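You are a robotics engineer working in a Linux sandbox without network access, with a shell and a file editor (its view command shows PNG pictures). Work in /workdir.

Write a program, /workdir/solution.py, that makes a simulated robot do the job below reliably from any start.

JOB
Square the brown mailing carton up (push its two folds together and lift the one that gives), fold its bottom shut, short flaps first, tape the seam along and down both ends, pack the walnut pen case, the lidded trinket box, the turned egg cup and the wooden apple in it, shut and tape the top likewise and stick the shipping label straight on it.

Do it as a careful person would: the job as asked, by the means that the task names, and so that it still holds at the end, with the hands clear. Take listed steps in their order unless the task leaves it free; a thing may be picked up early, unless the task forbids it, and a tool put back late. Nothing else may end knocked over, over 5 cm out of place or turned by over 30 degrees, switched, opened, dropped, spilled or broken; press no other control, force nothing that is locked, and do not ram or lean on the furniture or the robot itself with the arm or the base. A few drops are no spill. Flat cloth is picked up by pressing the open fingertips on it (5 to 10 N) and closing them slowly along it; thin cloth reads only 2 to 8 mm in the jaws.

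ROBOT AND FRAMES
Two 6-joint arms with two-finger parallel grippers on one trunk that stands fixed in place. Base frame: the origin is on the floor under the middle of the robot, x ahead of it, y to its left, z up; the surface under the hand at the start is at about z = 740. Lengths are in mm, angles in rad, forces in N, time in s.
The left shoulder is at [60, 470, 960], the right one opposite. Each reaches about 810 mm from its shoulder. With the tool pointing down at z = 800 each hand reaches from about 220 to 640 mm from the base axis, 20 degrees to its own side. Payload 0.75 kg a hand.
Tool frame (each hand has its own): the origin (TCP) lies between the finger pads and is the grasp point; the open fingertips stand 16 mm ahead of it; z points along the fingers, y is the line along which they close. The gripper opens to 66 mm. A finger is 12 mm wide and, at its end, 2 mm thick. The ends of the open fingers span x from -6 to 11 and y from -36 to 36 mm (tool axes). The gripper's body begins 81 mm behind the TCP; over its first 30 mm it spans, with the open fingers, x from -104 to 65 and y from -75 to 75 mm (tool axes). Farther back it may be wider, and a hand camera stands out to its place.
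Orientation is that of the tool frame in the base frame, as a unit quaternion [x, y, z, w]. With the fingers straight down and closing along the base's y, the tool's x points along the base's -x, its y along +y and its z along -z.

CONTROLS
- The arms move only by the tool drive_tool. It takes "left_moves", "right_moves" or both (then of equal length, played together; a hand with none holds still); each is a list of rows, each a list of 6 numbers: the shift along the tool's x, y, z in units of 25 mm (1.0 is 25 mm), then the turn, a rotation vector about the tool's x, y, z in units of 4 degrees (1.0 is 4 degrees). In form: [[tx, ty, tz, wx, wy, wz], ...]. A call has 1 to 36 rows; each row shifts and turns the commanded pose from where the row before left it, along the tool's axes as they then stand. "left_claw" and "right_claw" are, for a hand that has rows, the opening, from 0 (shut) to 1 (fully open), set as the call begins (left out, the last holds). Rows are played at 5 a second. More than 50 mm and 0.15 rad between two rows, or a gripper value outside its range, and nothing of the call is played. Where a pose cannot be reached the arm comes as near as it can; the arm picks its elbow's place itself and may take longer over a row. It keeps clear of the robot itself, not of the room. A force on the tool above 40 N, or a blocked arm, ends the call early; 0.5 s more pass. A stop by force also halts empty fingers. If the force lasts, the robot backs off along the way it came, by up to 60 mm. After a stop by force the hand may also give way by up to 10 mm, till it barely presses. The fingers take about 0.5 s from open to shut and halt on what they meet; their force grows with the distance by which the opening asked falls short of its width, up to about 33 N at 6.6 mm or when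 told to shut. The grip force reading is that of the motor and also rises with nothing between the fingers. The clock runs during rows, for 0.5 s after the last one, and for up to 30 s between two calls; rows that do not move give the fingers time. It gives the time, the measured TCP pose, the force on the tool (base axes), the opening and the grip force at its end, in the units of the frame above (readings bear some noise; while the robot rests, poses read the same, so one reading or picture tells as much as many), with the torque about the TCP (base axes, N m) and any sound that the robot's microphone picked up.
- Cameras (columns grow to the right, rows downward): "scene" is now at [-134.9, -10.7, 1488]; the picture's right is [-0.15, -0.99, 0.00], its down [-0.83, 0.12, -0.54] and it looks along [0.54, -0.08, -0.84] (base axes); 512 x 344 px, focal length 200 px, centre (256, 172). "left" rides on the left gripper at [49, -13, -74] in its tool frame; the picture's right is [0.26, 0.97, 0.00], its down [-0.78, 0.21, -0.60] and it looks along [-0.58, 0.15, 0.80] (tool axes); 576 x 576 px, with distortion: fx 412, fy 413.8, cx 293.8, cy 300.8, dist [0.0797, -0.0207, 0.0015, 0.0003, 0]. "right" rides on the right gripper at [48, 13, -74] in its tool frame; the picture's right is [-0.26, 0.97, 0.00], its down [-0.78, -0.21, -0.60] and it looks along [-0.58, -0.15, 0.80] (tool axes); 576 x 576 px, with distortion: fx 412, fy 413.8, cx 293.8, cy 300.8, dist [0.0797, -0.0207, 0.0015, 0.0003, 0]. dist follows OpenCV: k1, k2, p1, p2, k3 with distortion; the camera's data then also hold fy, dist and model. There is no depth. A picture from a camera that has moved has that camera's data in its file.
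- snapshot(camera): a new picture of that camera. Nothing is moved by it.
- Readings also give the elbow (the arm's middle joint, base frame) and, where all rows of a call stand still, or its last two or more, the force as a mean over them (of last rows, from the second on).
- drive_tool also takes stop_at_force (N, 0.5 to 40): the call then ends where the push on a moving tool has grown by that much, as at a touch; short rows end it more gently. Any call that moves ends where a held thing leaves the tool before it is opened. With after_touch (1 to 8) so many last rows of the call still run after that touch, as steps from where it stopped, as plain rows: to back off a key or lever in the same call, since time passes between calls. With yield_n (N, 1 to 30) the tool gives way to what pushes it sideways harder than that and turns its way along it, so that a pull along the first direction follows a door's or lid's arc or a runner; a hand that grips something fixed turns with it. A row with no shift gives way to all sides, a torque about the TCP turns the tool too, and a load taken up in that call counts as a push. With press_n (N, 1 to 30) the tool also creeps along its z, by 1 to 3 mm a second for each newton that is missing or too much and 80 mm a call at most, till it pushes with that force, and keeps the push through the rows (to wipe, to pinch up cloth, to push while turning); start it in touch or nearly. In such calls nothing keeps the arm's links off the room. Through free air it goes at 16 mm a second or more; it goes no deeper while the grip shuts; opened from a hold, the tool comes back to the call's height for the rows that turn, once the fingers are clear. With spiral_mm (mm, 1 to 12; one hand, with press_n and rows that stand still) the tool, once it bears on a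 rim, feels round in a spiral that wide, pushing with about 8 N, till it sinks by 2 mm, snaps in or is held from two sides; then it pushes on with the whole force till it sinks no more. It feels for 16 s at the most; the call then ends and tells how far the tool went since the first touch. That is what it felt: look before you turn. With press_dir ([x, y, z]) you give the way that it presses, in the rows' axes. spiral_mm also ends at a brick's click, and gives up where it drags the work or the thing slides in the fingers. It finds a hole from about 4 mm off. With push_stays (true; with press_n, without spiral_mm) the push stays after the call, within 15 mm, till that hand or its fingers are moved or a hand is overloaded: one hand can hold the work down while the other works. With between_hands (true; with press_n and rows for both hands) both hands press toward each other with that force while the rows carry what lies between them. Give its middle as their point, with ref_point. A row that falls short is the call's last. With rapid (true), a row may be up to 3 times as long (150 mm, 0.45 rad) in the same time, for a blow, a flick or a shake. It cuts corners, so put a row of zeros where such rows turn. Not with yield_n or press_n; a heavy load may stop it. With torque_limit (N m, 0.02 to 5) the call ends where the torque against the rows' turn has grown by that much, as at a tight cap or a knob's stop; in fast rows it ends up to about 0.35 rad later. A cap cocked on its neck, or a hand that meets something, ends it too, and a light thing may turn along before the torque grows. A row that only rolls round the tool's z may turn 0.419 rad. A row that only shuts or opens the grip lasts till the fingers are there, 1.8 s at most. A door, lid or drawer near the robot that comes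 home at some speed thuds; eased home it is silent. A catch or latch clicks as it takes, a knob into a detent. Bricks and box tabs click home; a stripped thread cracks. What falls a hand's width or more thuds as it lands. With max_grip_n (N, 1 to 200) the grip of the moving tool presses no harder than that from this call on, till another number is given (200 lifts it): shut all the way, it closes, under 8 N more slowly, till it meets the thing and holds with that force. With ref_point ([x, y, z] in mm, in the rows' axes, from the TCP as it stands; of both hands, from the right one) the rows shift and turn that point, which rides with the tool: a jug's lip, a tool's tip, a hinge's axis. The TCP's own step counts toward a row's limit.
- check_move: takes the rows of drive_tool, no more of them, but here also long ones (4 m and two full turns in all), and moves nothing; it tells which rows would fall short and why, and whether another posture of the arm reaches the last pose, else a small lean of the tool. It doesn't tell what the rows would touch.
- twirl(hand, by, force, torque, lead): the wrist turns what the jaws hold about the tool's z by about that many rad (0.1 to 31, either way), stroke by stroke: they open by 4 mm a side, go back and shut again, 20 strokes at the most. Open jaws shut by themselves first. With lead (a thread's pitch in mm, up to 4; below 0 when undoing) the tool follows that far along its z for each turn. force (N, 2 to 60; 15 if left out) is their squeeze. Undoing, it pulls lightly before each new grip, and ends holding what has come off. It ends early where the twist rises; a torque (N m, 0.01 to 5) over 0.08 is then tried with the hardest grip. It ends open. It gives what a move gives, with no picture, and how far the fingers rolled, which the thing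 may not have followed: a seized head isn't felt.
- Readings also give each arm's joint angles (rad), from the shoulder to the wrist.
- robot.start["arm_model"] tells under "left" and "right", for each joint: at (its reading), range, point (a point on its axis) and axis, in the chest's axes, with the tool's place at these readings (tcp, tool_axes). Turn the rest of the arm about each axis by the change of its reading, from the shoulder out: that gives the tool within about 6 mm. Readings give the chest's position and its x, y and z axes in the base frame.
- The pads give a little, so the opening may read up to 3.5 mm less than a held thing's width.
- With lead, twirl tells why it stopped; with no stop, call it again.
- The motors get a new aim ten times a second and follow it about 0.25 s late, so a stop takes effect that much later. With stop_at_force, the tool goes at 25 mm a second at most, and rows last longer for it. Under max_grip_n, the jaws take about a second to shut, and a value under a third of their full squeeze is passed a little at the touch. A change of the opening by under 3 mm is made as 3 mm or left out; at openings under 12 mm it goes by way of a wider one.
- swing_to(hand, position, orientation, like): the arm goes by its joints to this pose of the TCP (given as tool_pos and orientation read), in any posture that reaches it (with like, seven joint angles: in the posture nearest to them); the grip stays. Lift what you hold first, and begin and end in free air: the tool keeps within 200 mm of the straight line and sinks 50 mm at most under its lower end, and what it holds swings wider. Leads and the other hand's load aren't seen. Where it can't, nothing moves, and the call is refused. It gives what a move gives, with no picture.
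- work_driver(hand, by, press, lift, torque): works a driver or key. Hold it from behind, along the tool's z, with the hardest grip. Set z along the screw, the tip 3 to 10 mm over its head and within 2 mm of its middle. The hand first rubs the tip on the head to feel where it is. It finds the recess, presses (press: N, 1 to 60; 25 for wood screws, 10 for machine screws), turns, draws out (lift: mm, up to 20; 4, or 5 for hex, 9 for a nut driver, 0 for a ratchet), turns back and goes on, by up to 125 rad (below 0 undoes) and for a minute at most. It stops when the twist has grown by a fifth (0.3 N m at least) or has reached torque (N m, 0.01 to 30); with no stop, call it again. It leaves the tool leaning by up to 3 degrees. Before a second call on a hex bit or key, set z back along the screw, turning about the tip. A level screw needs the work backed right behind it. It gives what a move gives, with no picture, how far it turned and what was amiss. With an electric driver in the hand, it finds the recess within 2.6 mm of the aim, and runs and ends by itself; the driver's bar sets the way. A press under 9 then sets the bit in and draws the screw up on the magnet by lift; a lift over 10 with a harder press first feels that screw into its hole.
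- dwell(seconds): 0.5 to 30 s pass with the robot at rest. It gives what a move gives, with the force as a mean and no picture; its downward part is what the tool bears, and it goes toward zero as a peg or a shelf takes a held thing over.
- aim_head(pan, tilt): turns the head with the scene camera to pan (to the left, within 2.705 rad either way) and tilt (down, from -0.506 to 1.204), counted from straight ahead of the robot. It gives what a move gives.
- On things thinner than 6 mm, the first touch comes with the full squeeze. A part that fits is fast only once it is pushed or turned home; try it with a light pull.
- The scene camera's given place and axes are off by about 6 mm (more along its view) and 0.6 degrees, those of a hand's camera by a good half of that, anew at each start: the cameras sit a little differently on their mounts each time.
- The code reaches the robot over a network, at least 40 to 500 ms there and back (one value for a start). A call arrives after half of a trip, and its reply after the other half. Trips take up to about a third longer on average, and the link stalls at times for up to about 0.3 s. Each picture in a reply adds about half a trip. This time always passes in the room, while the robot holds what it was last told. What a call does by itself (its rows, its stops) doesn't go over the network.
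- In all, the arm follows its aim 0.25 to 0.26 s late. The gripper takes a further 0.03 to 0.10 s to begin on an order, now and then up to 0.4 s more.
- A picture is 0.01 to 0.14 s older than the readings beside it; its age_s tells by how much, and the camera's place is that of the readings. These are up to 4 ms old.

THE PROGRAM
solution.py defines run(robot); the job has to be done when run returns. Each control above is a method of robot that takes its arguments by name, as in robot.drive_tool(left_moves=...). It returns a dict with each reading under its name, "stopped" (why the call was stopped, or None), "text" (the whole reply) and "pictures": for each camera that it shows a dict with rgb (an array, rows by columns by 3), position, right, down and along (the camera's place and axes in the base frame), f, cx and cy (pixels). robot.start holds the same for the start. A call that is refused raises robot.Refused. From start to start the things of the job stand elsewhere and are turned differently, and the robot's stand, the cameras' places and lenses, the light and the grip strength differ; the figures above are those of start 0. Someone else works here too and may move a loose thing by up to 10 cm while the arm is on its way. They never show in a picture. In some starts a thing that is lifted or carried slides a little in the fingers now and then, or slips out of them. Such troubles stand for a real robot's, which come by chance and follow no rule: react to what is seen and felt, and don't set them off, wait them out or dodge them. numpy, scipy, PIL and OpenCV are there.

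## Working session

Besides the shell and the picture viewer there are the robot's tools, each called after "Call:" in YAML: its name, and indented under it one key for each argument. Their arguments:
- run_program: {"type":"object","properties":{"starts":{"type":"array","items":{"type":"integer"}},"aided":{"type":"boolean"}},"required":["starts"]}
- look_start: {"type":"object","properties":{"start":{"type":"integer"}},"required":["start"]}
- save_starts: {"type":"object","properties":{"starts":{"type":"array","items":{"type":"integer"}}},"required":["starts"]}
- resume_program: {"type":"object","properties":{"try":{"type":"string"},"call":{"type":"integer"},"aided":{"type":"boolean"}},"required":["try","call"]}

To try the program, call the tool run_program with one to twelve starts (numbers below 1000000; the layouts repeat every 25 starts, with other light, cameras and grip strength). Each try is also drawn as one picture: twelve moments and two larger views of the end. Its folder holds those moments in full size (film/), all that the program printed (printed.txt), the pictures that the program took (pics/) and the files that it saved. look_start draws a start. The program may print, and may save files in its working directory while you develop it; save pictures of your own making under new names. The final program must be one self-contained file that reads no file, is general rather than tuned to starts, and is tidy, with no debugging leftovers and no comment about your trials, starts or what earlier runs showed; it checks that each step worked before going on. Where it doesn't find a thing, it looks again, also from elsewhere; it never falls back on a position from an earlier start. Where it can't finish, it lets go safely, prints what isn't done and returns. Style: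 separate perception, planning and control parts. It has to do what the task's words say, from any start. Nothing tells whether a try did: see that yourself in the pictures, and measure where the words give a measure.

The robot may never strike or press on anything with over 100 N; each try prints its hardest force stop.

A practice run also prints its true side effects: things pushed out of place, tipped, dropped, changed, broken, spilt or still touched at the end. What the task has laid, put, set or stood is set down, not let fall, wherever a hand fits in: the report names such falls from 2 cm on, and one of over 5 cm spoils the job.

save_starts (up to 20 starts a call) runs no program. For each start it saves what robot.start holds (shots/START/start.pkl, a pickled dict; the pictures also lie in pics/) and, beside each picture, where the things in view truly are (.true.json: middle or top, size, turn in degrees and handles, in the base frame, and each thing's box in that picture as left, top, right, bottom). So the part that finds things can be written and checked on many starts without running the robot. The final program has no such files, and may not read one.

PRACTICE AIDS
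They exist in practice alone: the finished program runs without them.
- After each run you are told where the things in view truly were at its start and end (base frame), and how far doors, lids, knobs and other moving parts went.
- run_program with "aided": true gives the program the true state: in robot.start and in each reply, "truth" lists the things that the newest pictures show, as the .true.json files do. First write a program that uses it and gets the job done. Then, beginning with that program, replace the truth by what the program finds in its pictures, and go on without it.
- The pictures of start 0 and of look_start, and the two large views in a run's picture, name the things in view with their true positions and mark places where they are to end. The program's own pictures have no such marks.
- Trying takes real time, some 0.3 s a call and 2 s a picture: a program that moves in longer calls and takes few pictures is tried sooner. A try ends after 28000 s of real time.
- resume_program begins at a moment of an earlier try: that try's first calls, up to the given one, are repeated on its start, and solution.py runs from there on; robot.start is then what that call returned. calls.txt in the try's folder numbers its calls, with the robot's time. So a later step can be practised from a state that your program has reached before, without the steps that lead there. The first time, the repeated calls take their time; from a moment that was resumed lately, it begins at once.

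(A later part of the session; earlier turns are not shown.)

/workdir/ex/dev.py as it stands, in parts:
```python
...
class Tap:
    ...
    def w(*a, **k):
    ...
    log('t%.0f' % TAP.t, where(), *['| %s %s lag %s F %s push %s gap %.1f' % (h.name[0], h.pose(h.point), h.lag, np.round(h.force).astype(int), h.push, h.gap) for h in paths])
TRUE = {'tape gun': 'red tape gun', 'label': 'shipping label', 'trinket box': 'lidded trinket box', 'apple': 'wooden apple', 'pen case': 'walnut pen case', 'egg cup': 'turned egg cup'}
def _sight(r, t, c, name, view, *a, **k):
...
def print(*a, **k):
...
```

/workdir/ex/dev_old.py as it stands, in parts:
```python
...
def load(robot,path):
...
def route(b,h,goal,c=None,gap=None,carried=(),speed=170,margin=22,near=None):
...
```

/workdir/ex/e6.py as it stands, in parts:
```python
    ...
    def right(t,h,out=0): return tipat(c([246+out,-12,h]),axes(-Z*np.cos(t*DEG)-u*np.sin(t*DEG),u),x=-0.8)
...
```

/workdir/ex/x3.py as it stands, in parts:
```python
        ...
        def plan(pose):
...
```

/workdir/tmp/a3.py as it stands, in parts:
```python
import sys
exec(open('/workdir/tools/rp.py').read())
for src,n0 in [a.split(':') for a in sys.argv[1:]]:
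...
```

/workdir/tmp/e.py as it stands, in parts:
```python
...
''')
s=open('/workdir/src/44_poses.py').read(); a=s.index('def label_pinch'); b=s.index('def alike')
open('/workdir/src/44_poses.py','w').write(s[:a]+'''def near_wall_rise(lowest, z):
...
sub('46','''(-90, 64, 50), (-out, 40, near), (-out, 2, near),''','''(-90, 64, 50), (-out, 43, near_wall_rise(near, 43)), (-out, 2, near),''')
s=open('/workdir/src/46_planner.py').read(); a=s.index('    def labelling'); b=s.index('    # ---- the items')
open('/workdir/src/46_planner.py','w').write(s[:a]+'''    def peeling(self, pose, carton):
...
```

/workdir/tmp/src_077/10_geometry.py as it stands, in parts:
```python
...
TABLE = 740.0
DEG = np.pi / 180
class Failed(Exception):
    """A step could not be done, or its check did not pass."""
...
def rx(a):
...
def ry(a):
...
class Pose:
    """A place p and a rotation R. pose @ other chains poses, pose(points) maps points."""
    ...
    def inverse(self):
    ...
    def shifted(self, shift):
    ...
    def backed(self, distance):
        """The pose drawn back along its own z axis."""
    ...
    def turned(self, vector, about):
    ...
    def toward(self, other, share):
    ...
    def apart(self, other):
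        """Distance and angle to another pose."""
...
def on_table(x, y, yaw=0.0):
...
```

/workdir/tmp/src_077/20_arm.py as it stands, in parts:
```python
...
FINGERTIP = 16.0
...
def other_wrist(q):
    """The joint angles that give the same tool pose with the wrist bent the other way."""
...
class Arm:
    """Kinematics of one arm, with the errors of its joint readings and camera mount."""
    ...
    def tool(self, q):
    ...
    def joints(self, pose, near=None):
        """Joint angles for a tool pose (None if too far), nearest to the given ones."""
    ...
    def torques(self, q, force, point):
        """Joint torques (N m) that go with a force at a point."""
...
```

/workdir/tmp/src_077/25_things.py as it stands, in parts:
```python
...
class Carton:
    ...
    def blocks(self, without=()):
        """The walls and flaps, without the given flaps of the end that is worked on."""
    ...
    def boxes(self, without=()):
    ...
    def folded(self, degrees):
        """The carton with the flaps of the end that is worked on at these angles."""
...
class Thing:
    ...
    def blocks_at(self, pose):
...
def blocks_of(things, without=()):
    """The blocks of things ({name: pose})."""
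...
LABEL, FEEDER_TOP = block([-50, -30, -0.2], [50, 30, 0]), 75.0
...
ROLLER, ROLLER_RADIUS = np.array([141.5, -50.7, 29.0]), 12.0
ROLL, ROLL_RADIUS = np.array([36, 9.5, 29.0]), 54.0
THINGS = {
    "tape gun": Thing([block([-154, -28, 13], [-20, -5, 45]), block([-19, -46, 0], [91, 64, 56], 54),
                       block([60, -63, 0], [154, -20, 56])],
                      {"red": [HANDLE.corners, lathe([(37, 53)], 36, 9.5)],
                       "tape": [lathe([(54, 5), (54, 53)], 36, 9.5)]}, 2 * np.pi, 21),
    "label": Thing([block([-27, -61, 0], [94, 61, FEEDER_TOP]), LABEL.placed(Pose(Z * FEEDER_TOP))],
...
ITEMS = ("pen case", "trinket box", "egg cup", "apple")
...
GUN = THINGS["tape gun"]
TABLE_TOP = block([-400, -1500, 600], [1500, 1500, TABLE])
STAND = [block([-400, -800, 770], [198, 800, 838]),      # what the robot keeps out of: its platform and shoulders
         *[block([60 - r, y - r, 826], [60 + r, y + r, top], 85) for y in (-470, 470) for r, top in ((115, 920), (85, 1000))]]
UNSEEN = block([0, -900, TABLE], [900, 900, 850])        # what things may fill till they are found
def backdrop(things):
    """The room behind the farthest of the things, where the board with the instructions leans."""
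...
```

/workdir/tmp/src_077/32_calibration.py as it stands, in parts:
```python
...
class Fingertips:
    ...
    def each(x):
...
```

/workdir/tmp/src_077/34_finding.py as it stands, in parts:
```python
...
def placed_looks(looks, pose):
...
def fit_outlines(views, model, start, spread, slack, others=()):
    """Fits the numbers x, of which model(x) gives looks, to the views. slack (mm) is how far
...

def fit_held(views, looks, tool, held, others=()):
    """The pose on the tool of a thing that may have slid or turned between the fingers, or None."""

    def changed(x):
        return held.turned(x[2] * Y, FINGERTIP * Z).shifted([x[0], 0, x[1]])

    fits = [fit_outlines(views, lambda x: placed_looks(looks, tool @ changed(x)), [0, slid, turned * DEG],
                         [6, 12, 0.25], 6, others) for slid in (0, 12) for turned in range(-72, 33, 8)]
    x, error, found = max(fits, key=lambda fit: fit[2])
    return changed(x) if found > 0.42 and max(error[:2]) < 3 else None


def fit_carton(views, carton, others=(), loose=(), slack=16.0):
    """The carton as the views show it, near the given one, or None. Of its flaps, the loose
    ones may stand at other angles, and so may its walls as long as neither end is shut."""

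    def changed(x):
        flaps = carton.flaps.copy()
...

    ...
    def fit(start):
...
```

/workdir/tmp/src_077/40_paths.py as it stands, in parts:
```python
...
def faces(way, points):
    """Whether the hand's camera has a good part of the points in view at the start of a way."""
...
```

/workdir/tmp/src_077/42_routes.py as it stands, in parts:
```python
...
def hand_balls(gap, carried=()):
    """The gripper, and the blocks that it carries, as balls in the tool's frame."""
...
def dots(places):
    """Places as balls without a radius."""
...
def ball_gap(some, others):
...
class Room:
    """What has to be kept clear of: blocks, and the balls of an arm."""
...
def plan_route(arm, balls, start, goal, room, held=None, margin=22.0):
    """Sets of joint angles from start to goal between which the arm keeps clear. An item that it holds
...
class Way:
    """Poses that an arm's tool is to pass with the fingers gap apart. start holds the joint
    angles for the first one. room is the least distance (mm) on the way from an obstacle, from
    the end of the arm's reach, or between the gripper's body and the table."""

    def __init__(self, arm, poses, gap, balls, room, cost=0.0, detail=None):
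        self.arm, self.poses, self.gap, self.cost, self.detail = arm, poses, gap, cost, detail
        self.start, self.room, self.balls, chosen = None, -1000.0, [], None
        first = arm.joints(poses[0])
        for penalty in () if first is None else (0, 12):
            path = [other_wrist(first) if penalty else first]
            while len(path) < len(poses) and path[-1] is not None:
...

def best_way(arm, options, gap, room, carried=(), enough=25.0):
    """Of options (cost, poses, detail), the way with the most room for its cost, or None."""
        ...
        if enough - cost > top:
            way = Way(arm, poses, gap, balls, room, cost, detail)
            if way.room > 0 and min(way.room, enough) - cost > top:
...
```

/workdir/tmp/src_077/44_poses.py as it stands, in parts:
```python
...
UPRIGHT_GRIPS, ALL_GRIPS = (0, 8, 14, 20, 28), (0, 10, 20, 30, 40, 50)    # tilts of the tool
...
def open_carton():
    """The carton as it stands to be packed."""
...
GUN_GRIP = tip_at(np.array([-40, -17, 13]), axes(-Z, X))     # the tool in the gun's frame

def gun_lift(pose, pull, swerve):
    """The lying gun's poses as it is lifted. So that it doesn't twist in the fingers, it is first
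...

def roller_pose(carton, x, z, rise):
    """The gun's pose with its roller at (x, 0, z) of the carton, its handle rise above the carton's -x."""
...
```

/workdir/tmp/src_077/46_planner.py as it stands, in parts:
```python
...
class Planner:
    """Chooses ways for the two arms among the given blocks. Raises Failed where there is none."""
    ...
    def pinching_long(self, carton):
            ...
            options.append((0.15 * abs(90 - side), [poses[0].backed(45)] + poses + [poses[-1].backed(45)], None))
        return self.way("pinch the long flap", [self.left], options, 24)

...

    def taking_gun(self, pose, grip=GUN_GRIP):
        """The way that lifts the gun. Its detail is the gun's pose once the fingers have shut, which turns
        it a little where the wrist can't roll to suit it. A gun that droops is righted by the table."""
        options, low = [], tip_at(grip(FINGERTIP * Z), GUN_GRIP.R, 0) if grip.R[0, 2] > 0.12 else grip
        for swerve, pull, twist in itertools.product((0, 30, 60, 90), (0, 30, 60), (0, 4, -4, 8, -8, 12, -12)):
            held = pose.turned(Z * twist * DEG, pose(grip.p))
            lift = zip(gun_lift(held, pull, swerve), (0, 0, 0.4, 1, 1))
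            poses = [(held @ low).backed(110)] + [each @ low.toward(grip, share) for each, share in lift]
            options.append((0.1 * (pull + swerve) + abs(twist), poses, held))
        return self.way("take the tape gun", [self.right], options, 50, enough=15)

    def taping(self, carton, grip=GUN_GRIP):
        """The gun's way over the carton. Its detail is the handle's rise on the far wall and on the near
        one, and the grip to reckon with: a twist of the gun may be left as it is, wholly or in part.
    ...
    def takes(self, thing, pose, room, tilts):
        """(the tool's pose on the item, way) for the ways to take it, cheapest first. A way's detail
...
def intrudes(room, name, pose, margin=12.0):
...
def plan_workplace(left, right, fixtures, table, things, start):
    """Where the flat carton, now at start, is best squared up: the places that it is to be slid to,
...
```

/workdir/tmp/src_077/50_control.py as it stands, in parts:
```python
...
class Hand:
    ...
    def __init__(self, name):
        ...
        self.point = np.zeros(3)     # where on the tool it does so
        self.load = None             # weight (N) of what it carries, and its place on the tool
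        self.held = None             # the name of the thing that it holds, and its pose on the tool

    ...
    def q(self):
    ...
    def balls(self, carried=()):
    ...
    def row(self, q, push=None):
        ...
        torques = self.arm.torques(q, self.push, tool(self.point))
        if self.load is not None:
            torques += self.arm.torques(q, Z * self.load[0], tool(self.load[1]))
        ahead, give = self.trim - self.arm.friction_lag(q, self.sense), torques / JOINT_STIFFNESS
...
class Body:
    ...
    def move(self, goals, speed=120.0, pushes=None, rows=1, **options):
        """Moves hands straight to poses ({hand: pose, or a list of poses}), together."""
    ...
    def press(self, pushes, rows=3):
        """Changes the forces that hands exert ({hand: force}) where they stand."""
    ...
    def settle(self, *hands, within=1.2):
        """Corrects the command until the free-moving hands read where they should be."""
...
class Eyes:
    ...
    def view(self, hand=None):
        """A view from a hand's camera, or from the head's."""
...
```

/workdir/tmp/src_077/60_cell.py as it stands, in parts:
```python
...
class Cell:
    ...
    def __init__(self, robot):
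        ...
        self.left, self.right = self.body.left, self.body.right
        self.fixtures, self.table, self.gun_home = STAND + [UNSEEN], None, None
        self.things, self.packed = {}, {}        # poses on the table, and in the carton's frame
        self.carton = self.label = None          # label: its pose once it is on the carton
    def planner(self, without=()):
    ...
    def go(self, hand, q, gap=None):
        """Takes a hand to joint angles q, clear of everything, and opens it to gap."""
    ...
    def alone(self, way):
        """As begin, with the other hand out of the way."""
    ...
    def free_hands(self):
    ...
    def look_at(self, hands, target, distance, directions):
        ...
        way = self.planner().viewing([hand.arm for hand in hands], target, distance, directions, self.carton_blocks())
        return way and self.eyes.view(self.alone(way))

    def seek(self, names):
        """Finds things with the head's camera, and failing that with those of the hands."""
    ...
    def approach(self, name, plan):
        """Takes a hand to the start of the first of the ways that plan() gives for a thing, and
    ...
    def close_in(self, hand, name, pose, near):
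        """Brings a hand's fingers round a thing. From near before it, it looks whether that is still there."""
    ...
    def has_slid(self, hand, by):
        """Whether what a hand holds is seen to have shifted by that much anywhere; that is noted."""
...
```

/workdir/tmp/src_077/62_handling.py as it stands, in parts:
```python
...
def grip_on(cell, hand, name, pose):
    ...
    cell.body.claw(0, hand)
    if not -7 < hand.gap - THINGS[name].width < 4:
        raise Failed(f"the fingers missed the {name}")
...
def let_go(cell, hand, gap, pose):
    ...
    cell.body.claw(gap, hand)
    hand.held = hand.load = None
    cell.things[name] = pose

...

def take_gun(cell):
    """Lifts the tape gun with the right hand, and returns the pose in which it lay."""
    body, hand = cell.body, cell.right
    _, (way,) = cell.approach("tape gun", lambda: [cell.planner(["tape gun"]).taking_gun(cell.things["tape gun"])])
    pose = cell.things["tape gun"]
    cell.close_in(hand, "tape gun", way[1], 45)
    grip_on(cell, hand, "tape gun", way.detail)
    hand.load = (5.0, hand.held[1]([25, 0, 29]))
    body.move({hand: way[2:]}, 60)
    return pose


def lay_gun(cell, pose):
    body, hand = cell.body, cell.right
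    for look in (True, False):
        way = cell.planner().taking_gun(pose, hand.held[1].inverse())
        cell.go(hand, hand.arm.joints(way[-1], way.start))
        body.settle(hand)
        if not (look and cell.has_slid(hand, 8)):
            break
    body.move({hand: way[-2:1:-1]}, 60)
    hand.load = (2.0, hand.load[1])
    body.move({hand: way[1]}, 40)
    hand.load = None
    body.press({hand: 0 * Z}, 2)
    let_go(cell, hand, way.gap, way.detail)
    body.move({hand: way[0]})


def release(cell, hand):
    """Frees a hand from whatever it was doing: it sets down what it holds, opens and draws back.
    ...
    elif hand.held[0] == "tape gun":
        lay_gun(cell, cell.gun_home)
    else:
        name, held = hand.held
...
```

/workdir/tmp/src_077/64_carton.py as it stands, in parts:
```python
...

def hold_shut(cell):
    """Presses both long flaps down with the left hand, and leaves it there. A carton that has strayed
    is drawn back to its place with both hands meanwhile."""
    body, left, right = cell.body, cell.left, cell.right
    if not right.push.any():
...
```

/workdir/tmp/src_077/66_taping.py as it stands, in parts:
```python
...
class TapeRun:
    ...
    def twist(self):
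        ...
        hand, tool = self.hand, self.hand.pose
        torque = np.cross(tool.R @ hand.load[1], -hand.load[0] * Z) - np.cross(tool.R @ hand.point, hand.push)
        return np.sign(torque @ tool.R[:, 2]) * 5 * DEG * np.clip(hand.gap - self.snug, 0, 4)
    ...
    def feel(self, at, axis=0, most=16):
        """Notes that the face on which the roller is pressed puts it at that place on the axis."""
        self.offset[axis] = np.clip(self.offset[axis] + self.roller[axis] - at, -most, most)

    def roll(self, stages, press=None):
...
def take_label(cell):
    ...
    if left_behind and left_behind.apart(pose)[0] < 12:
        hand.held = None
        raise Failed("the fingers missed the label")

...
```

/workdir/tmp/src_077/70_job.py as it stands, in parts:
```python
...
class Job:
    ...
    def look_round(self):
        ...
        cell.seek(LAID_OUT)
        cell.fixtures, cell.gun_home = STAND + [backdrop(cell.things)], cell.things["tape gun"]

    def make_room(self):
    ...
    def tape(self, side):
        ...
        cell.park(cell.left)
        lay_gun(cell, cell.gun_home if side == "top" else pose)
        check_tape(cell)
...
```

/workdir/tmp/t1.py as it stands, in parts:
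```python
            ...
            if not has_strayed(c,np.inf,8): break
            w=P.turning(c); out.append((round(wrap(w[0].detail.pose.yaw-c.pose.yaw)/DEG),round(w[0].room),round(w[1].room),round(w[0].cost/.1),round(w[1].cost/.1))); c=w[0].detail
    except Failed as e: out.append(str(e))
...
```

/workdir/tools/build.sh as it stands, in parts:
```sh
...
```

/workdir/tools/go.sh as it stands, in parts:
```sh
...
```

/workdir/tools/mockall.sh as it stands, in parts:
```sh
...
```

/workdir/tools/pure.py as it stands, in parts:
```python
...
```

```bash
cd /workdir && cat tools/ed.py; cat > tmp/e1.py <<'E'
import sys; sys.path.append('/workdir/tools')
from ed import sub
# --- ways in a given wrist branch
sub('42','''    """Poses that an arm's tool is to pass with the fingers gap apart. start holds the joint
    angles for the first one. room is the least distance (mm) on the way from an obstacle, from
    the end of the arm's reach, or between the gripper's body and the table."""

    def __init__(self, arm, poses, gap, balls, room, cost=0.0, detail=None):''','''    """Poses that an arm's tool is to pass with the fingers gap apart. start holds the joint
    angles for the first one; the wrist is bent backward only if need be, or if that is asked for.
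    room is the least distance (mm) on the way from an obstacle, from the end of the arm's reach,
    or between the gripper's body and the table."""

    def __init__(self, arm, poses, gap, balls, room, cost=0.0, detail=None, backward=False):''')
sub('42','''        for penalty in () if first is None else (0, 12):
            path = [other_wrist(first) if penalty else first]''','''        for penalty in () if first is None else (0,) if backward else (0, 12):
            path = [other_wrist(first) if penalty or backward else first]''')
sub('42','def best_way(arm, options, gap, room, carried=(), enough=25.0):','def best_way(arm, options, gap, room, carried=(), enough=25.0, backward=False):')
sub('42','way = Way(arm, poses, gap, balls, room, cost, detail)','way = Way(arm, poses, gap, balls, room, cost, detail, backward)')
s=open('/workdir/src/44_poses.py').read()
a=s.index('def gun_lift('); b=s.index('def roller_pose(')
sub('44',s[a:b],'''def gun_lift(pose, grip, lean, swing, pull):
    """The tool's poses that come to the lying gun, leaning sideways by lean, and lift it. So that it
    doesn't twist in the fingers, it is first rolled up on edge on its nose, and meanwhile swung to the
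    right and pulled nearer. Backward, they lay it down, and the table rights a gun that droops."""
    tip, nose = grip(FINGERTIP * Z), Pose([150, -62, 0])
    droop = max(np.arctan2(grip.R[0, 2], -grip.R[2, 2]), 0)
    level = grip.turned(droop * Y, tip)
    on_edge = np.interp(-tip[0], [45, 110], [58, 76])
    stages = ((0, lean, 0), (4, 18, 0.1), (11, 0.62 * on_edge, 0.55), (14, on_edge, 1))
    raised = [pose @ Pose(np.array([-pull, 0, 2]) * share).turned(-share * swing * DEG * Z, ROLL) @ nose
              @ Pose(R=ry(pitch * DEG) @ rx(roll * DEG) @ ry(share * droop)) @ nose.inverse() @ level.toward(grip, share)
              for pitch, roll, share in stages]
    first, leant = (pose @ level.turned(angle * DEG * X, tip) for angle in (1.4 * lean, lean))
    return [first.backed(110), leant, *raised, raised[-1].shifted(40 * Z)]


''')
s=open('/workdir/src/46_planner.py').read()
a=s.index('    def taking_gun('); b=s.index('    def taping(')
sub('46',s[a:b],'''    def taking_gun(self, pose, grip=GUN_GRIP):
        """The way that lifts the gun. If it can be, the wrist is bent backward, as it is for taping;
        the forearm only rolls that far if the tool leans a little."""
        choices = sorted((0.12 * abs(swing - 20) + 0.6 * abs(lean - 5) + 0.1 * pull, lean, swing, pull) for lean, swing, pull
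                         in itertools.product((0, 5, 8, 11, 14), (-40, -10, 10, 20, 30, 40, 55, 75, 100, 130), (0, 50)))

        def options():
            return ((cost, gun_lift(pose, grip, *choice), None) for cost, *choice in choices)

        way = best_way(self.right, options(), 50, Room(self.blocks), enough=14, backward=True)
        return way if way and way.room > 5 else self.way("take the tape gun", [self.right], options(), 50, enough=14)

''')
# --- weight
sub('25','ROLL, ROLL_RADIUS = np.array([36, 9.5, 29.0]), 54.0\n','ROLL, ROLL_RADIUS = np.array([36, 9.5, 29.0]), 54.0\nGUN_CENTRE, GUN_WEIGHT = np.array([25, 0, 29.0]), 5.0\n')
sub('50','        self.load = None             # weight (N) of what it carries, and its place on the tool\n','        self.load = 0.0              # how much of the tape gun\'s weight (N) it bears\n')
sub('50','''        if self.load is not None:
            torques += self.arm.torques(q, Z * self.load[0], tool(self.load[1]))''','''        if self.load:
            torques += self.arm.torques(q, self.load * Z, tool(self.held[1](GUN_CENTRE)))''')
sub('66','np.cross(tool.R @ hand.load[1], -hand.load[0] * Z)','np.cross(tool.R @ hand.held[1](GUN_CENTRE), -hand.load * Z)')
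sub('62','''    hand.held = hand.load = None
    cell.things[name] = pose''','''    hand.held = None
    cell.things[name] = pose''')
sub('62','        hand.held = hand.load = None\n','        hand.held, hand.load = None, 0\n')
s=open('/workdir/src/62_handling.py').read()
a=s.index('def take_gun('); b=s.index('def release(')
sub('62',s[a:b],'''def take_gun(cell):
    """Lifts the tape gun with the right hand."""
    body, hand = cell.body, cell.right
    _, (way,) = cell.approach("tape gun", lambda: [cell.planner(["tape gun"]).taking_gun(cell.things["tape gun"])])
    cell.close_in(hand, "tape gun", way[1], 45)
    grip_on(cell, hand, "tape gun", way[1] @ GUN_GRIP.inverse())
    hand.load = GUN_WEIGHT
    body.move({hand: way[2:]}, 60)


def lay_gun(cell, pose):
    body, hand = cell.body, cell.right
    for look in (True, True, False):
        way = cell.planner().taking_gun(pose, hand.held[1].inverse())
        cell.go(hand, hand.arm.joints(way[-1], way.start))
        body.settle(hand)
        if not (look and cell.has_slid(hand, 8)):
            break
    body.move({hand: way[-2:2:-1]}, 60)
    hand.load = 0.4 * GUN_WEIGHT
    body.move({hand: way[1].toward(way[2], 0.4)}, 40)
    hand.load = 0
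    body.press({hand: 0 * Z}, 2)
    let_go(cell, hand, way.gap, pose)
    body.move({hand: way[0]})


''')
sub('62','''        lay_gun(cell, cell.gun_home)
''','''        cell.has_slid(hand, 8)
        lay_gun(cell, cell.gun_place)
''')
sub('62','''        take_gun(cell)
        lay_gun(cell, spot)
''','''        take_gun(cell)
        lay_gun(cell, spot)
        cell.gun_place = spot
''')
sub('62','if not -7 < hand.gap - THINGS[name].width < 4:','if not -7 < hand.gap - THINGS[name].width < 6:')
sub('60','''        self.fixtures, self.table, self.gun_home = STAND + [UNSEEN], None, None
''','''        self.fixtures, self.table = STAND + [UNSEEN], None
        self.gun_home = self.gun_place = None    # where the tape gun lay at first, and where it is kept
''')
sub('70','''        cell.fixtures, cell.gun_home = STAND + [backdrop(cell.things)], cell.things["tape gun"]
''','''        cell.fixtures = STAND + [backdrop(cell.things)]
        cell.gun_home = cell.gun_place = cell.things["tape gun"]
''')
sub('70','''        hold_shut(cell)
        cell.seek(["tape gun"])
        pose = take_gun(cell)
''','''        if not cell.right.push.any():
            cell.seek(["tape gun"])
        hold_shut(cell)
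        take_gun(cell)
''')
sub('70','lay_gun(cell, cell.gun_home if side == "top" else pose)','lay_gun(cell, cell.gun_home if side == "top" else cell.gun_place)')
# --- slides
s=open('/workdir/src/34_finding.py').read()
a=s.index('def fit_held('); b=s.index('def fit_carton(')
sub('34',s[a:b],'''def fit_held(views, looks, tool, held, others=()):
    """The pose on the tool of a thing that may have slid or turned between the fingers, or None."""

    def changed(x):
        return (held @ Pose([x[0], 0, x[1]])).turned(x[2] * Y, FINGERTIP * Z)

    fits = []
    for slides, turns in (([0], range(-32, 33, 8)), (range(-20, 111, 20), range(-104, 57, 8))):
        fits += [fit_outlines(views, lambda x: placed_looks(looks, tool @ changed(x)), [slid, sunk, turned * DEG],
                              [10, 12, 0.25], 6, others) for slid in slides for sunk in (0, -12) for turned in turns]
        x, error, found = max(fits, key=lambda fit: fit[2])
        if found > 0.6:
            break
    return changed(x) if found > 0.42 and max(error[:2]) < 3 else None


''')
sub('66','''        self.offset[axis] = np.clip(self.offset[axis] + self.roller[axis] - at, -most, most)
''','''        offset = self.offset[axis] + self.roller[axis] - at
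        if abs(offset) > most + 6 and self.cell.has_slid(self.hand, 22):
            raise Failed("the tape gun has slid in the fingers")
        self.offset[axis] = np.clip(offset, -most, most)
''')
sub('46','return self.way("pinch the long flap", [self.left], options, 24)','return self.way("pinch the long flap", [self.left], options, 36)')
sub('60','''        return way and self.eyes.view(self.alone(way))
''','''        busy = [hand for hand in (self.left, self.right) if hand not in self.free_hands()]
        if way and all(ball_gap(way.balls[0], hand.balls(hand.carried)) > 25 for hand in busy):
            return self.eyes.view(self.alone(way))
        return None
''')
E
python3 tmp/e1.py; cat > tmp/t2.py <<'E'
exec(open('/workdir/tools/pure.py').read())
import pickle,time
np.set_printoptions(precision=2,suppress=True,linewidth=200)
L=pickle.load(open('/workdir/tmp/lay2.pkl','rb'))
l,r=Arm('left'),Arm('right')
for s in range(25):
    T={n:on_table(*v) for n,v in L[s]['things'].items()}
    P=Planner(l,r,STAND+[backdrop(T)]+blocks_of({'label':T['label']}))
    g=T['tape gun']; out=[]
    for off in (0,4,-4):
        r.errors[3]=off*DEG; t=time.process_time(); w=P.taking_gun(g)
        out.append('%s lean %.0f cost %.0f room %.0f %.2fs'%('neg' if w.start[4]<0 else 'POS',np.arccos(-w[1].R[2,2])/DEG,w.cost,w.room,time.process_time()-t))
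    r.errors[3]=0; w=P.taking_gun(g)
    c=open_carton().folded(90); tp=P.taping(c); held=('tape gun',GUN_GRIP.inverse())
    room=Room([TABLE_TOP]+P.blocks+c.blocks()); balls=hand_balls(21,GUN.blocks_at(held[1])); top=r.joints(w[-1],w.start)
    for a,b in ((top,tp.start),(r.joints(tp[-1].shifted(60*Z),r.joints(tp[6],tp.start)),top)):
        t=time.process_time(); route=plan_route(r,balls,a,b,room,held)
        ps=np.array([r.tool(x+(y-x)*k).p for x,y in zip(route,route[1:]) for k in np.linspace(0,1,10)])
        out.append('route %d x<%.0f z<%.0f %s%.1fs'%(len(route),ps[:,0].max(),ps[:,2].max(),'CROSS '*any(q[4]>0 for q in route),time.process_time()-t))
    if s%2==0 or 'POS' in str(out): print(s,g.p[:2].round(),round(g.yaw/DEG),' | '.join(map(str,out)))
E
python3 tmp/t2.py 2>&1 | sed 's/np.float64//g'
```

```text
def sub(f,a,b,n=1):
    import glob
    f=glob.glob('/workdir/src/%s*'%f)[0] if f[0].isdigit() else f
    s=open(f).read(); assert s.count(a)>=1,('missing',f,a); assert n==0 or s.count(a)==n,(f,a,s.count(a)); open(f,'w').write(s.replace(a,b))
0 [ 541. -560.] 10 neg lean 8 cost 2 room 12 0.08s | neg lean 14 cost 7 room 16 0.04s | neg lean 5 cost 1 room 16 0.03s | route 2 x<580 z<983 0.0s | route 4 x<601 z<1142 0.2s
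2 [ 439. -513.] 0 neg lean 8 cost 2 room 25 0.04s | neg lean 11 cost 4 room 24 0.04s | neg lean 5 cost 0 room 24 0.03s | route 3 x<545 z<992 0.0s | route 2 x<546 z<1110 0.0s
4 [ 434. -526.] 10 neg lean 8 cost 2 room 20 0.04s | neg lean 11 cost 4 room 16 0.04s | neg lean 5 cost 0 room 21 0.03s | route 3 x<547 z<996 0.0s | route 2 x<547 z<1124 0.0s
6 [ 434. -526.] 10 neg lean 8 cost 2 room 20 0.04s | neg lean 11 cost 4 room 16 0.04s | neg lean 5 cost 0 room 21 0.03s | route 3 x<547 z<996 0.0s | route 2 x<547 z<1124 0.0s
8 [ 418. -488.] 14 neg lean 8 cost 2 room 20 0.04s | neg lean 11 cost 4 room 17 0.04s | neg lean 5 cost 0 room 22 0.03s | route 3 x<543 z<994 0.0s | route 2 x<526 z<1119 0.0s
10 [ 454. -483.] 19 neg lean 8 cost 2 room 17 0.04s | neg lean 11 cost 4 room 13 0.04s | neg lean 5 cost 0 room 20 0.03s | route 3 x<546 z<999 0.0s | route 2 x<533 z<1130 0.0s
12 [ 554. -485.] 1 neg lean 8 cost 2 room 18 0.04s | neg lean 11 cost 4 room 16 0.04s | neg lean 5 cost 0 room 19 0.03s | route 3 x<560 z<997 0.0s | route 2 x<578 z<1124 0.0s
14 [ 547. -491.] 1 neg lean 8 cost 2 room 18 0.04s | neg lean 11 cost 4 room 16 0.04s | neg lean 5 cost 0 room 19 0.03s | route 3 x<560 z<998 0.0s | route 2 x<576 z<1124 0.0s
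16 [ 435. -645.] 10 neg lean 11 cost 5 room 16 0.04s | neg lean 14 cost 7 room 8 0.06s | neg lean 5 cost 1 room 14 0.03s | route 2 x<564 z<974 0.0s | route 3 x<571 z<1158 0.3s
18 [ 417. -487.] 9 neg lean 8 cost 2 room 23 0.04s | neg lean 11 cost 4 room 21 0.04s | neg lean 5 cost 0 room 23 0.03s | route 3 x<542 z<993 0.0s | route 2 x<527 z<1113 0.0s
20 [ 445. -543.] 10 neg lean 8 cost 2 room 17 0.04s | neg lean 11 cost 4 room 13 0.04s | neg lean 5 cost 0 room 20 0.03s | route 3 x<550 z<999 0.0s | route 2 x<556 z<1130 0.0s
22 [ 411. -436.] 21 neg lean 8 cost 2 room 21 0.04s | neg lean 11 cost 4 room 19 0.04s | neg lean 5 cost 0 room 22 0.03s | route 3 x<542 z<993 0.0s | route 2 x<501 z<1116 0.0s
24 [ 437. -529.] 10 neg lean 8 cost 2 room 19 0.04s | neg lean 11 cost 4 room 16 0.04s | neg lean 5 cost 0 room 21 0.04s | route 3 x<547 z<997 0.0s | route 2 x<549 z<1125 0.0s
```

```bash
cd /workdir && cat > tmp/t3.py <<'E'
exec(open('/workdir/tools/pure.py').read())
import pickle,time
L=pickle.load(open('/workdir/tmp/lay2.pkl','rb'))
l,r=Arm('left'),Arm('right')
for s in (0,2,11,16,19):
    T={n:on_table(*v) for n,v in L[s]['things'].items()}
    P=Planner(l,r,STAND+[backdrop(T)]+blocks_of({'label':T['label']}))
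    g=T['tape gun']; out=[]
    for slid,th in ((0,-20),(0,30),(55,0),(55,45),(0,60),(55,90),(95,20)):
        held=(GUN_GRIP.inverse()@Pose([slid,0,0])).turned(-th*DEG*Y,FINGERTIP*Z); grip=held.inverse()
        t=time.process_time()
        try:
            w=P.taking_gun(g,grip); gp=w[-2]@held
            out.append('%d/%d %s c%.0f r%.0f tilt%.0f low%.0f'%(slid,th,'neg' if w.start[4]<0 else 'POS',w.cost,w.room,np.arccos(-w[1].R[2,2])/DEG,gp(GUN.skin)[:,2].min()-TABLE))
        except Failed: out.append('%d/%d FAIL'%(slid,th))
    print(s,' | '.join(out))
E
python3 tmp/t3.py; W=150 tools/lg.sh 077_40 825 850 'snap\|HELD\|PRINT' | head; cat > tmp/a4.py <<'E'
import os; os.environ['OLD']='77_40'
exec(open('/workdir/tools/rp.py').read())
new=open('/workdir/src/34_finding.py').read(); a=new.index('def fit_held('); b=new.index('def fit_carton(')
exec(new[a:b].replace('def fit_held','def fit2').replace('        if found > 0.6','        _print("tier",x,error,found)\n        if found > 0.6'))
old=fit_held
def fit_held(views,looks,tool,held,others=()):
    t=time.process_time(); r=fit2(views,looks,tool,held,others); T=TAP.T['red tape gun']
    _print(TAP.n,r and ((tool@r)([0,0,29]),(tool@r)([-93,-16,29])),TAP.W(T['centre']),TAP.W(T['handles'][0]),'%.1fs'%(time.process_time()-t))
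    return old(views,looks,tool,held,others)
replay('77_40',845,800)
E
python3 tmp/a4.py | tail
```

```text
0 0/-20 POS c1 r26 tilt21 low-0 | 0/30 neg c4 r12 tilt8 low-1 | 55/0 neg c3 r14 tilt8 low-0 | 55/45 neg c6 r14 tilt8 low-1 | 0/60 neg c6 r12 tilt8 low-1 | 55/90 neg c8 r14 tilt8 low-14 | 95/20 neg c4 r14 tilt8 low-1
2 0/-20 neg c5 r10 tilt24 low-0 | 0/30 neg c2 r22 tilt8 low-1 | 55/0 neg c2 r25 tilt8 low-0 | 55/45 POS c0 r36 tilt5 low-1 | 0/60 neg c4 r25 tilt8 low-1 | 55/90 neg c6 r23 tilt8 low-14 | 95/20 POS c0 r15 tilt5 low-1
11 0/-20 POS c2 r39 tilt21 low-0 | 0/30 neg c8 r14 tilt11 low-1 | 55/0 neg c6 r13 tilt11 low-0 | 55/45 POS c4 r56 tilt5 low-1 | 0/60 neg c10 r14 tilt11 low-1 | 55/90 POS c7 r36 tilt5 low-14 | 95/20 POS c2 r28 tilt5 low-1
16 0/-20 POS c1 r28 tilt21 low-0 | 0/30 neg c8 r16 tilt11 low-1 | 55/0 neg c6 r14 tilt11 low-0 | 55/45 POS c4 r20 tilt5 low-1 | 0/60 neg c10 r16 tilt11 low-1 | 55/90 POS c7 r53 tilt5 low-14 | 95/20 POS c1 r15 tilt5 low-1
19 0/-20 neg c5 r14 tilt24 low-0 | 0/30 neg c2 r23 tilt8 low-1 | 55/0 neg c2 r27 tilt8 low-0 | 55/45 neg c4 r27 tilt8 low-1 | 0/60 neg c3 r23 tilt8 low-1 | 55/90 neg c6 r27 tilt8 low-14 | 95/20 neg c3 r28 tilt8 low-1
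829 TEXT heard: snap, rip
830 TEXT heard: snap, rip
830 PRINT Trouble with the step 'tape the top': the roller doesn't get over the edge.
830 PRINT failed at call 830
832 TEXT heard: snap
839 snap scene btf=90 bw=90 ftf=90 ltf=90 lw=90 rbf=90 rtf=90 rw=90
840 snap left btf=90 bw=90 ftf=90 ltf=90 lw=90 rbf=90 rtf=90 rw=90
840 HELD None 0.7s
tier [ 1.1  4.4 -0. ] [0.8 0.8 0. ] 0.7184466019417476
806 (array([ 532.2, -250.6,  913.7]), array([ 540.1, -265.8, 1006.5])) [ 536.6 -248.8  915. ] [ 546.8 -263.6 1008. ] 0.4s
Trouble with the step 'tape the top': the roller doesn't get over the edge.
failed at call 830
tier [  4.5 -11.6  -0.4] [6.  4.1 0.2] 0.06451612903225806
tier [55.8 -5.8 -1.7] [2.1 2.3 0. ] 0.4142857142857143
840 None [ 451.  -405.1  862. ] [ 491.3 -486.5  889. ] 6.8s
ended at call 845
```

```bash
cd /workdir && cat > tmp/e1.py <<'E'
import sys; sys.path.append('/workdir/tools')
from ed import sub
sub('44','''    stages = ((0, lean, 0), (4, 18, 0.1), (11, 0.62 * on_edge, 0.55), (14, on_edge, 1))
    raised = [pose @ Pose(np.array([-pull, 0, 2]) * share).turned(-share * swing * DEG * Z, ROLL) @ nose
              @ Pose(R=ry(pitch * DEG) @ rx(roll * DEG) @ ry(share * droop)) @ nose.inverse() @ level.toward(grip, share)
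              for pitch, roll, share in stages]
    first, leant = (pose @ level.turned(angle * DEG * X, tip) for angle in (1.4 * lean, lean))
    return [first.backed(110), leant, *raised, raised[-1].shifted(40 * Z)]
''','''    first, leant = (pose @ level.turned(angle * DEG * X, tip) for angle in (1.4 * lean, lean))
    poses = [first.backed(110), leant]
    for pitch, roll, share in ((0, lean, 0), (4, lean + 10, 0.1), (11, 0.62 * on_edge, 0.55), (14, on_edge, 1)):
        gun = (pose @ Pose(-share * pull * X).turned(-share * swing * DEG * Z, ROLL) @ nose
               @ Pose(R=ry(pitch * DEG) @ rx(roll * DEG) @ ry(share * droop)) @ nose.inverse())
        poses.append(gun.shifted((TABLE - gun(GUN.skin)[:, 2].min()) * Z) @ level.toward(grip, share))
    return poses + [poses[-1].shifted(40 * Z)]
''')
sub('46','(0, 5, 8, 11, 14), (-40','(0, 5, 8, 11, 14, 18), (-40')
sub('34','if found > 0.42 and max(error[:2]) < 3','if found > 0.34 and max(error[:2]) < 3')
E
python3 tmp/e1.py; python3 tmp/t3.py; cat > tmp/t4.py <<'E'
exec(open('/workdir/tools/pure.py').read())
import pickle,time
np.set_printoptions(precision=2,suppress=True,linewidth=200)
L=pickle.load(open('/workdir/tmp/lay2.pkl','rb'))
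r=Arm('right'); g=on_table(*L[2]['things']['tape gun'])
for slid,th,sw in ((95,20,20),(55,45,40),(55,45,75)):
    grip=(GUN_GRIP.inverse()@Pose([slid,0,0])).turned(-th*DEG*Y,FINGERTIP*Z).inverse()
    ps=gun_lift(g,grip,8,sw,0); q=other_wrist(r.joints(ps[0]))
    for p in ps: q=r.joints(p,q); print(slid,th,p.p.round(),q)
E
python3 tmp/t4.py
```

```text
0 0/-20 POS c1 r26 tilt21 low0 | 0/30 neg c4 r12 tilt8 low0 | 55/0 neg c3 r14 tilt8 low0 | 55/45 neg c6 r14 tilt8 low0 | 0/60 neg c6 r12 tilt8 low0 | 55/90 neg c8 r14 tilt8 low0 | 95/20 neg c4 r14 tilt8 low0
2 0/-20 neg c9 r20 tilt27 low0 | 0/30 neg c2 r22 tilt8 low0 | 55/0 neg c2 r25 tilt8 low0 | 55/45 POS c0 r36 tilt5 low0 | 0/60 neg c4 r25 tilt8 low0 | 55/90 neg c6 r20 tilt8 low0 | 95/20 POS c0 r16 tilt5 low0
11 0/-20 POS c2 r39 tilt21 low0 | 0/30 neg c8 r14 tilt11 low0 | 55/0 neg c6 r13 tilt11 low0 | 55/45 POS c4 r56 tilt5 low0 | 0/60 neg c10 r14 tilt11 low0 | 55/90 POS c7 r37 tilt5 low0 | 95/20 POS c2 r29 tilt5 low0
16 0/-20 POS c1 r28 tilt21 low0 | 0/30 neg c8 r16 tilt11 low0 | 55/0 neg c6 r14 tilt11 low0 | 55/45 POS c4 r21 tilt5 low0 | 0/60 neg c10 r16 tilt11 low0 | 55/90 POS c7 r56 tilt5 low0 | 95/20 POS c1 r15 tilt5 low0
19 0/-20 neg c5 r14 tilt24 low0 | 0/30 neg c2 r23 tilt8 low0 | 55/0 neg c2 r27 tilt8 low0 | 55/45 neg c4 r27 tilt8 low0 | 0/60 neg c3 r23 tilt8 low0 | 55/90 neg c6 r27 tilt8 low0 | 95/20 neg c3 r28 tilt8 low0
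95 20 [ 300. -555.  877.] [-0.47 -0.07  2.33 -2.93 -0.98 -0.6 ]
95 20 [ 300. -532.  769.] [-0.36  0.24  2.46 -2.87 -0.51 -0.6 ]
95 20 [ 300. -535.  775.] [-0.37  0.21  2.46 -2.88 -0.53 -0.59]
95 20 [ 304. -538.  812.] [-0.47  0.18  2.34 -2.8  -0.85 -0.68]
95 20 [ 314. -576.  884.] [-0.79  0.3   2.06 -2.58 -1.47 -0.78]
95 20 [ 293. -633.  879.] [-1.1   0.61  1.93 -2.39 -1.78 -0.9 ]
95 20 [ 293. -633.  919.] [-1.1   0.5   1.93 -2.37 -1.85 -0.83]
55 45 [ 340. -555.  877.] [-0.41  0.03  2.2  -2.93 -1.   -0.54]
55 45 [ 340. -532.  769.] [-0.31  0.31  2.32 -2.89 -0.57 -0.52]
55 45 [ 340. -535.  775.] [-0.32  0.29  2.32 -2.9  -0.59 -0.52]
55 45 [ 344. -538.  818.] [-0.42  0.24  2.21 -2.79 -0.9  -0.58]
55 45 [ 352. -597.  907.] [-0.79  0.28  1.96 -2.5  -1.46 -0.59]
55 45 [ 296. -681.  882.] [-1.24  0.56  1.95 -2.24 -1.67 -0.81]
55 45 [ 296. -681.  922.] [-1.24  0.46  1.95 -2.23 -1.73 -0.73]
55 45 [ 340. -555.  877.] [-0.41  0.03  2.2  -2.93 -1.   -0.54]
55 45 [ 340. -532.  769.] [-0.31  0.31  2.32 -2.89 -0.57 -0.52]
55 45 [ 340. -535.  775.] [-0.32  0.29  2.32 -2.9  -0.59 -0.52]
55 45 [ 343. -530.  818.] [-0.4   0.22  2.24 -2.77 -0.87 -0.53]
55 45 [ 329. -551.  907.] [-0.81  0.04  2.32 -2.31 -1.21 -0.49]
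55 45 [ 227. -546.  882.] [-1.67  0.23  2.87 -2.01 -1.3  -1.27]
55 45 [ 227. -546.  922.] [-1.67 -0.06  2.87 -2.07 -1.43 -1.01]
```

```bash
cd /workdir && cat > tmp/e1.py <<'E'
import sys; sys.path.append('/workdir/tools')
from ed import sub
sub('46','0.6 * abs(lean - 5) + 0.1 * pull, lean','0.6 * abs(lean - 5) + 0.1 * abs(pull), lean')
sub('46','75, 100, 130), (0, 50)))','75, 100, 130), (0, 50, -60)))')
sub('60','''        for _ in range(5):
            ways = plan()''','''        for attempt in range(6):
            ways = plan()''')
sub('60','if not (sure or faces(first, before(THINGS[name].skin))):','if not sure and (attempt % 2 or not faces(first, before(THINGS[name].skin))):')
sub('46','''        middle = max((home.p - back * X for back in (0, 8, 16, 24)), key=lambda p: min(room.clearance(dots([p])), 138))
''','''
        def clearance(points):    # as high up as the label hangs
            return room.clearance(dots([[x, y, TABLE + FEEDER_TOP] for x, y, _ in points]))

        middle = max((home.p - [x, y, 0] for x in (0, 8, 16, 24) for y in (0, 12, 24)),
                     key=lambda p: min(clearance([p]), 142) - 0.1 * np.linalg.norm(p - home.p))
''')
sub('46','''                plans.append((min(way.merit for way in ways) + 0.3 * abs(by) / DEG, ways))
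''','''                corners = np.concatenate([each.boxes().reshape(-1, 3) for each in track[1:]])
                plans.append((min(way.merit for way in ways) + 0.3 * abs(by) / DEG + 3 * min(clearance(corners), 10), ways))
''')
sub('46','''def plan_workplace(left, right, fixtures, table, things, start):
    """Where the flat carton, now at start, is best squared up: the places that it is to be slid to,
    the room that is needed for the job then, and the things that stand in it."""
    bare = Planner(left, right, fixtures + blocks_of(things, ITEMS))
    stuck = ["label"] + [name for name in ITEMS
                         if not any(bare.takes(THINGS[name], things[name], Room(bare.blocks), ALL_GRIPS))]
''','''def plan_workplace(left, right, fixtures, table, things, start, stuck):
    """Where the flat carton, now at start, is best squared up: the places that it is to be slid to, the
    room that is needed for the job then, and the things that stand in it. The stuck ones have to stay."""
    bare = Planner(left, right, fixtures + blocks_of(things, ITEMS))
    stuck = stuck + [name for name in ITEMS
                     if not any(bare.takes(THINGS[name], things[name], Room(bare.blocks), ALL_GRIPS))]
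''')
sub('62','''    """Puts the named things aside, and with them the items that hem them in."""''','''    """Puts the named things aside, and with them the items that hem them in. Returns those for which there is no way."""''')
sub('62','''            raise Failed(f"there is no way to put the {names[0]} aside")
        (names if moved in names else hemming).remove(moved)
''','''            break
        (names if moved in names else hemming).remove(moved)
    return names
''')
sub('62','''        if others:
            clear(cell, keep_free, others)
        elif thing.symmetry:
            rake(cell, name)
''','''        if clear(cell, keep_free, others):
            return None
        if thing.symmetry and not others:
            rake(cell, name)
''')
sub('70','''        cell, unfetched = self.cell, list(ITEMS)
        for _ in range(8):''','''        cell, unfetched, stuck = self.cell, list(ITEMS), ["label"]
        for _ in range(10):''')
sub('70','''                                                 cell.carton.place)
            loose += [name for name in ITEMS if name not in loose and intrudes(gun_room(cell), name, cell.things[name])]
            clear(cell, room, loose)
            for place in places:
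                slide(cell, place)
''','''                                                 cell.carton.place, stuck)
            loose += [name for name in ITEMS if name not in loose + stuck and intrudes(gun_room(cell), name, cell.things[name])]
            left_over = clear(cell, room, loose)
            stuck += left_over
            for place in () if left_over else places:
                slide(cell, place)
''')
E
python3 tmp/e1.py; sed -i "s/round(w\[0\].cost\/.1),round(w\[1\].cost\/.1)/round(Room(P.blocks).clearance(dots([[x,y,815] for k in np.linspace(.1,1,12) for x,y,_ in c.placed(c.pose.toward(w[0].detail.pose,k)).boxes().reshape(-1,3)])))/; s/for s in range(25)/for s in map(int,sys.argv[1:])/; s/^import pickle,time/import pickle,time,sys/" tmp/t1.py; (python3 tmp/t1.py 0 1 2 3 4 5 6 7 8 9 10 11 12 > tmp/o1.txt &  python3 tmp/t1.py 13 14 15 16 17 18 19 21 22 23 > tmp/o2.txt; wait; cat tmp/o1.txt tmp/o2.txt); grep -n 'plan_workplace\|\.load\|gun_lift\|taking_gun' tools/mock*.py ex/dev.py
```

```text
0 [444, 190] [(-95, 12, 57, 60), (-25, 56, 60, 60), (-60, 36, 57, 60)] [388. -83.] 0s
1 [404, 254] [(-95, 12, 57, 61), (-25, 56, 60, 60), (-60, 36, 57, 60)] [388. -83.] 0s
2 [375, 215] [(-95, 12, 57, 61), (-25, 56, 60, 60), (-60, 36, 57, 60)] [388. -83.] 0s
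3 [289, 231] [(-95, 12, 57, 61), (-25, 56, 60, 60), (-60, 36, 57, 60)] [388. -83.] 0s
4 [380, 209] [(-95, 12, 57, 61), (-25, 56, 60, 60), (-60, 36, 57, 60)] [388. -83.] 0s
5 [433, 136] [(95, 30, 23, 10), (85, 37, 57, 17)] [380. -95.] 0s
6 [380, 209] [(-95, 12, 57, 61), (-25, 56, 60, 60), (-60, 36, 57, 60)] [388. -83.] 0s
7 [441, 121] [(-95, 18, 11, 12), (-45, 14, 49, 14), (-40, 20, 52, 13)] [364. -83.] 0s
8 [338, 194] [(-95, 12, 57, 61), (-25, 56, 60, 60), (-60, 36, 57, 60)] [388. -83.] 0s
9 [382, 250] [(-95, 12, 57, 61), (-25, 56, 60, 60), (-60, 36, 57, 60)] [388. -83.] 0s
10 [337, 166] [(-95, 12, 47, 35), (-25, 56, 60, 51), (-60, 36, 57, 35)] [388. -83.] 0s
11 [519, 146] [(-95, 12, 31, 16), (-25, 56, 60, 35), (-60, 36, 34, 15)] [388. -83.] 0s
12 [386, 297] [(-95, 12, 57, 61), (-25, 56, 60, 60), (-60, 36, 57, 60)] [388. -83.] 0s
13 [332, 191] [(-95, 12, 57, 60), (-25, 56, 60, 60), (-60, 36, 57, 60)] [388. -83.] 0s
14 [388, 279] [(-95, 12, 57, 61), (-25, 56, 60, 60), (-60, 36, 57, 60)] [388. -83.] 0s
15 [326, 245] [(-95, 12, 57, 61), (-25, 56, 60, 60), (-60, 36, 57, 60)] [388. -83.] 0s
16 [498, 165] [(-95, 12, 39, 34), (-25, 56, 60, 43), (-60, 36, 43, 34)] [388. -83.] 0s
17 [449, 234] [(-95, 12, 57, 61), (-25, 56, 60, 60), (-60, 36, 57, 60)] [388. -83.] 0s
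18 [339, 206] [(-95, 12, 57, 61), (-25, 56, 60, 60), (-60, 36, 57, 60)] [388. -83.] 0s
19 [247, 306] [(-95, 12, 57, 61), (-25, 56, 60, 60), (-60, 36, 57, 60)] [388. -83.] 0s
21 [380, 249] [(-95, 12, 57, 61), (-25, 56, 60, 60), (-60, 36, 57, 60)] [388. -83.] 0s
22 [281, 154] [(-95, 12, 57, 24), (-25, 22, 60, 25), (-60, 36, 57, 52)] [388. -83.] 0s
23 [342, 166] [(-95, 12, 54, 35), (-25, 56, 60, 56), (-60, 36, 57, 35)] [388. -83.] 0s
tools/mock.py:5:V='-v' in sys.argv; L=pickle.load(open('/workdir/tmp/lay2.pkl','rb')); LAST=os.environ.get('LAST'); JIT=int(os.environ.get('JIT',0))
tools/mock.py:84:_pw=plan_workplace
tools/mock.py:85:def plan_workplace(*a):
ex/dev.py:15:def undump(path): return _U(open(path, 'rb')).load()
ex/dev.py:22:        d = rundir(k); m = json.load(open(d + '/parent.json')); out.insert(0, (d, m['call'], upto)); k, upto = m['src'], min(upto, m['call'])
ex/dev.py:29:                try: r = pickle.load(f)
ex/dev.py:125:wrap_(None, 'plan_workplace', lambda r, t, *a: log('WORKPLACE', r if isinstance(r, Failed) else ([(p.p[:2], round(p.yaw / DEG)) for p in r[0]], r[2]), '%.1fs' % t))
```

```bash
cd /workdir; tools/mockall.sh 200 && tools/go.sh "tries=6" && ls -la solution.py
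```

```text
LAYOUT 0;  [(428, -185, -87)] ['tri', 'apple', 'pen', 'egg'] 6s; OK calls 631 pics 130 t 1171 cpu 16
L 2;  [(420, -61, -96), (390, -140, -96)] ['apple', 'egg'] 5s; rake (14, 35, -25); rake (14, 35, -25); OK calls 653 pics 150 t 1193 cpu 20
L 4;  as is 0 ['tri', 'apple', 'egg'] 1s; rake (21, 35, -55); rake (21, 35, -55); OK calls 624 pics 130 t 1174 cpu 11
L 6;  as is 0 ['tri', 'apple', 'egg'] 1s; OK calls 640 pics 147 t 1190 cpu 14
L 8;  [(389, -164, -83), (390, -110, -83)] ['tri', 'apple', 'pen', 'egg'] 2s; OK calls 637 pics 133 t 1174 cpu 13
L 10;  [(390, -110, -80)] ['tri', 'apple'] 1s; OK calls 615 pics 132 t 1134 cpu 11
L 12;  [(416, -96, -87)] ['apple', 'egg'] 1s; rake (23, 35, -40); rake (23, 35, -40); OK calls 654 pics 153 t 1223 cpu 14
L 14;  as is 0 ['tri', 'apple', 'egg'] 1s; rake (26, 35, -40); rake (26, 35, -40); OK calls 628 pics 136 t 1172 cpu 12
L 16;  [(397, -251, -80)] ['tri', 'apple', 'pen', 'egg'] 2s; OK calls 626 pics 130 t 1159 cpu 13
L 18;  [(364, -152, -98), (378, -140, -98)] ['tri', 'apple', 'pen', 'egg'] 2s; OK calls 662 pics 149 t 1248 cpu 25
L 20;  as is 0 ['tri', 'apple', 'pen', 'egg'] 1s; OK calls 615 pics 127 t 1145 cpu 11
L 22;  [(390, -215, -89)] ['tape gun', 'tri', 'apple', 'pen', 'egg'] 6s; OK calls 649 pics 132 t 1240 cpu 27
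L 24;  as is 0 ['tri', 'apple', 'egg'] 1s; HIT right label -7 move_item:2307<<genexpr>:2412; HIT right label -6 begin:2104<put_down:2313; OK calls 617 pics 135 t 1148 cpu 13
L 1;  [(409, -176, -87)] ['tri', 'apple', 'pen', 'egg'] 4s; OK calls 654 pics 146 t 1223 cpu 22
L 3;  [(370, -106, -80), (390, -155, -80)] ['tape gun', 'apple', 'egg'] 8s; rake (14, 25, -25); rake (14, 25, -25); OK calls 655 pics 142 t 1218 cpu 22
L 5;  [(393, -197, -82)] ['tri', 'apple', 'pen'] 3s; OK calls 616 pics 128 t 1133 cpu 14
L 7;  [(385, -261, -84), (390, -200, -84)] ['tri', 'apple', 'pen', 'egg'] 5s; OK calls 642 pics 133 t 1189 cpu 16
L 9;  [(390, -170, -95)] ['tri', 'apple', 'egg'] 3s; OK calls 627 pics 134 t 1173 cpu 15
L 11;  [(417, -290, -80), (402, -200, -80)] ['tri', 'apple', 'pen', 'egg'] 5s; OK calls 640 pics 133 t 1187 cpu 15
L 13;  [(402, -140, -94)] ['tri', 'apple', 'egg'] 2s; rake (6, 52, -55); rake (6, 52, -55); OK calls 644 pics 143 t 1212 cpu 15
L 15;  [(382, -118, -90)] ['tri', 'apple', 'pen', 'egg'] 3s; OK calls 624 pics 130 t 1142 cpu 14
L 17;  as is 0 ['tri', 'apple', 'pen'] 1s; OK calls 603 pics 125 t 1117 cpu 10
L 19;  [(414, -200, -82)] ['tri', 'egg'] 1s; rake (24, 45, -25); rake (24, 45, -25); OK calls 654 pics 147 t 1217 cpu 17
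L 21;  as is 0 ['tri', 'apple', 'egg'] 1s; rake (20, 35, -25); rake (20, 35, -25); OK calls 628 pics 136 t 1178 cpu 12
L 23;  [(392, -139, -91), (402, -110, -91)] ['apple', 'pen', 'egg'] 3s; OK calls 623 pics 131 t 1140 cpu 12; 
-rw-r--r-- 1 agent agent 165993 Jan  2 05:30 solution.py
```

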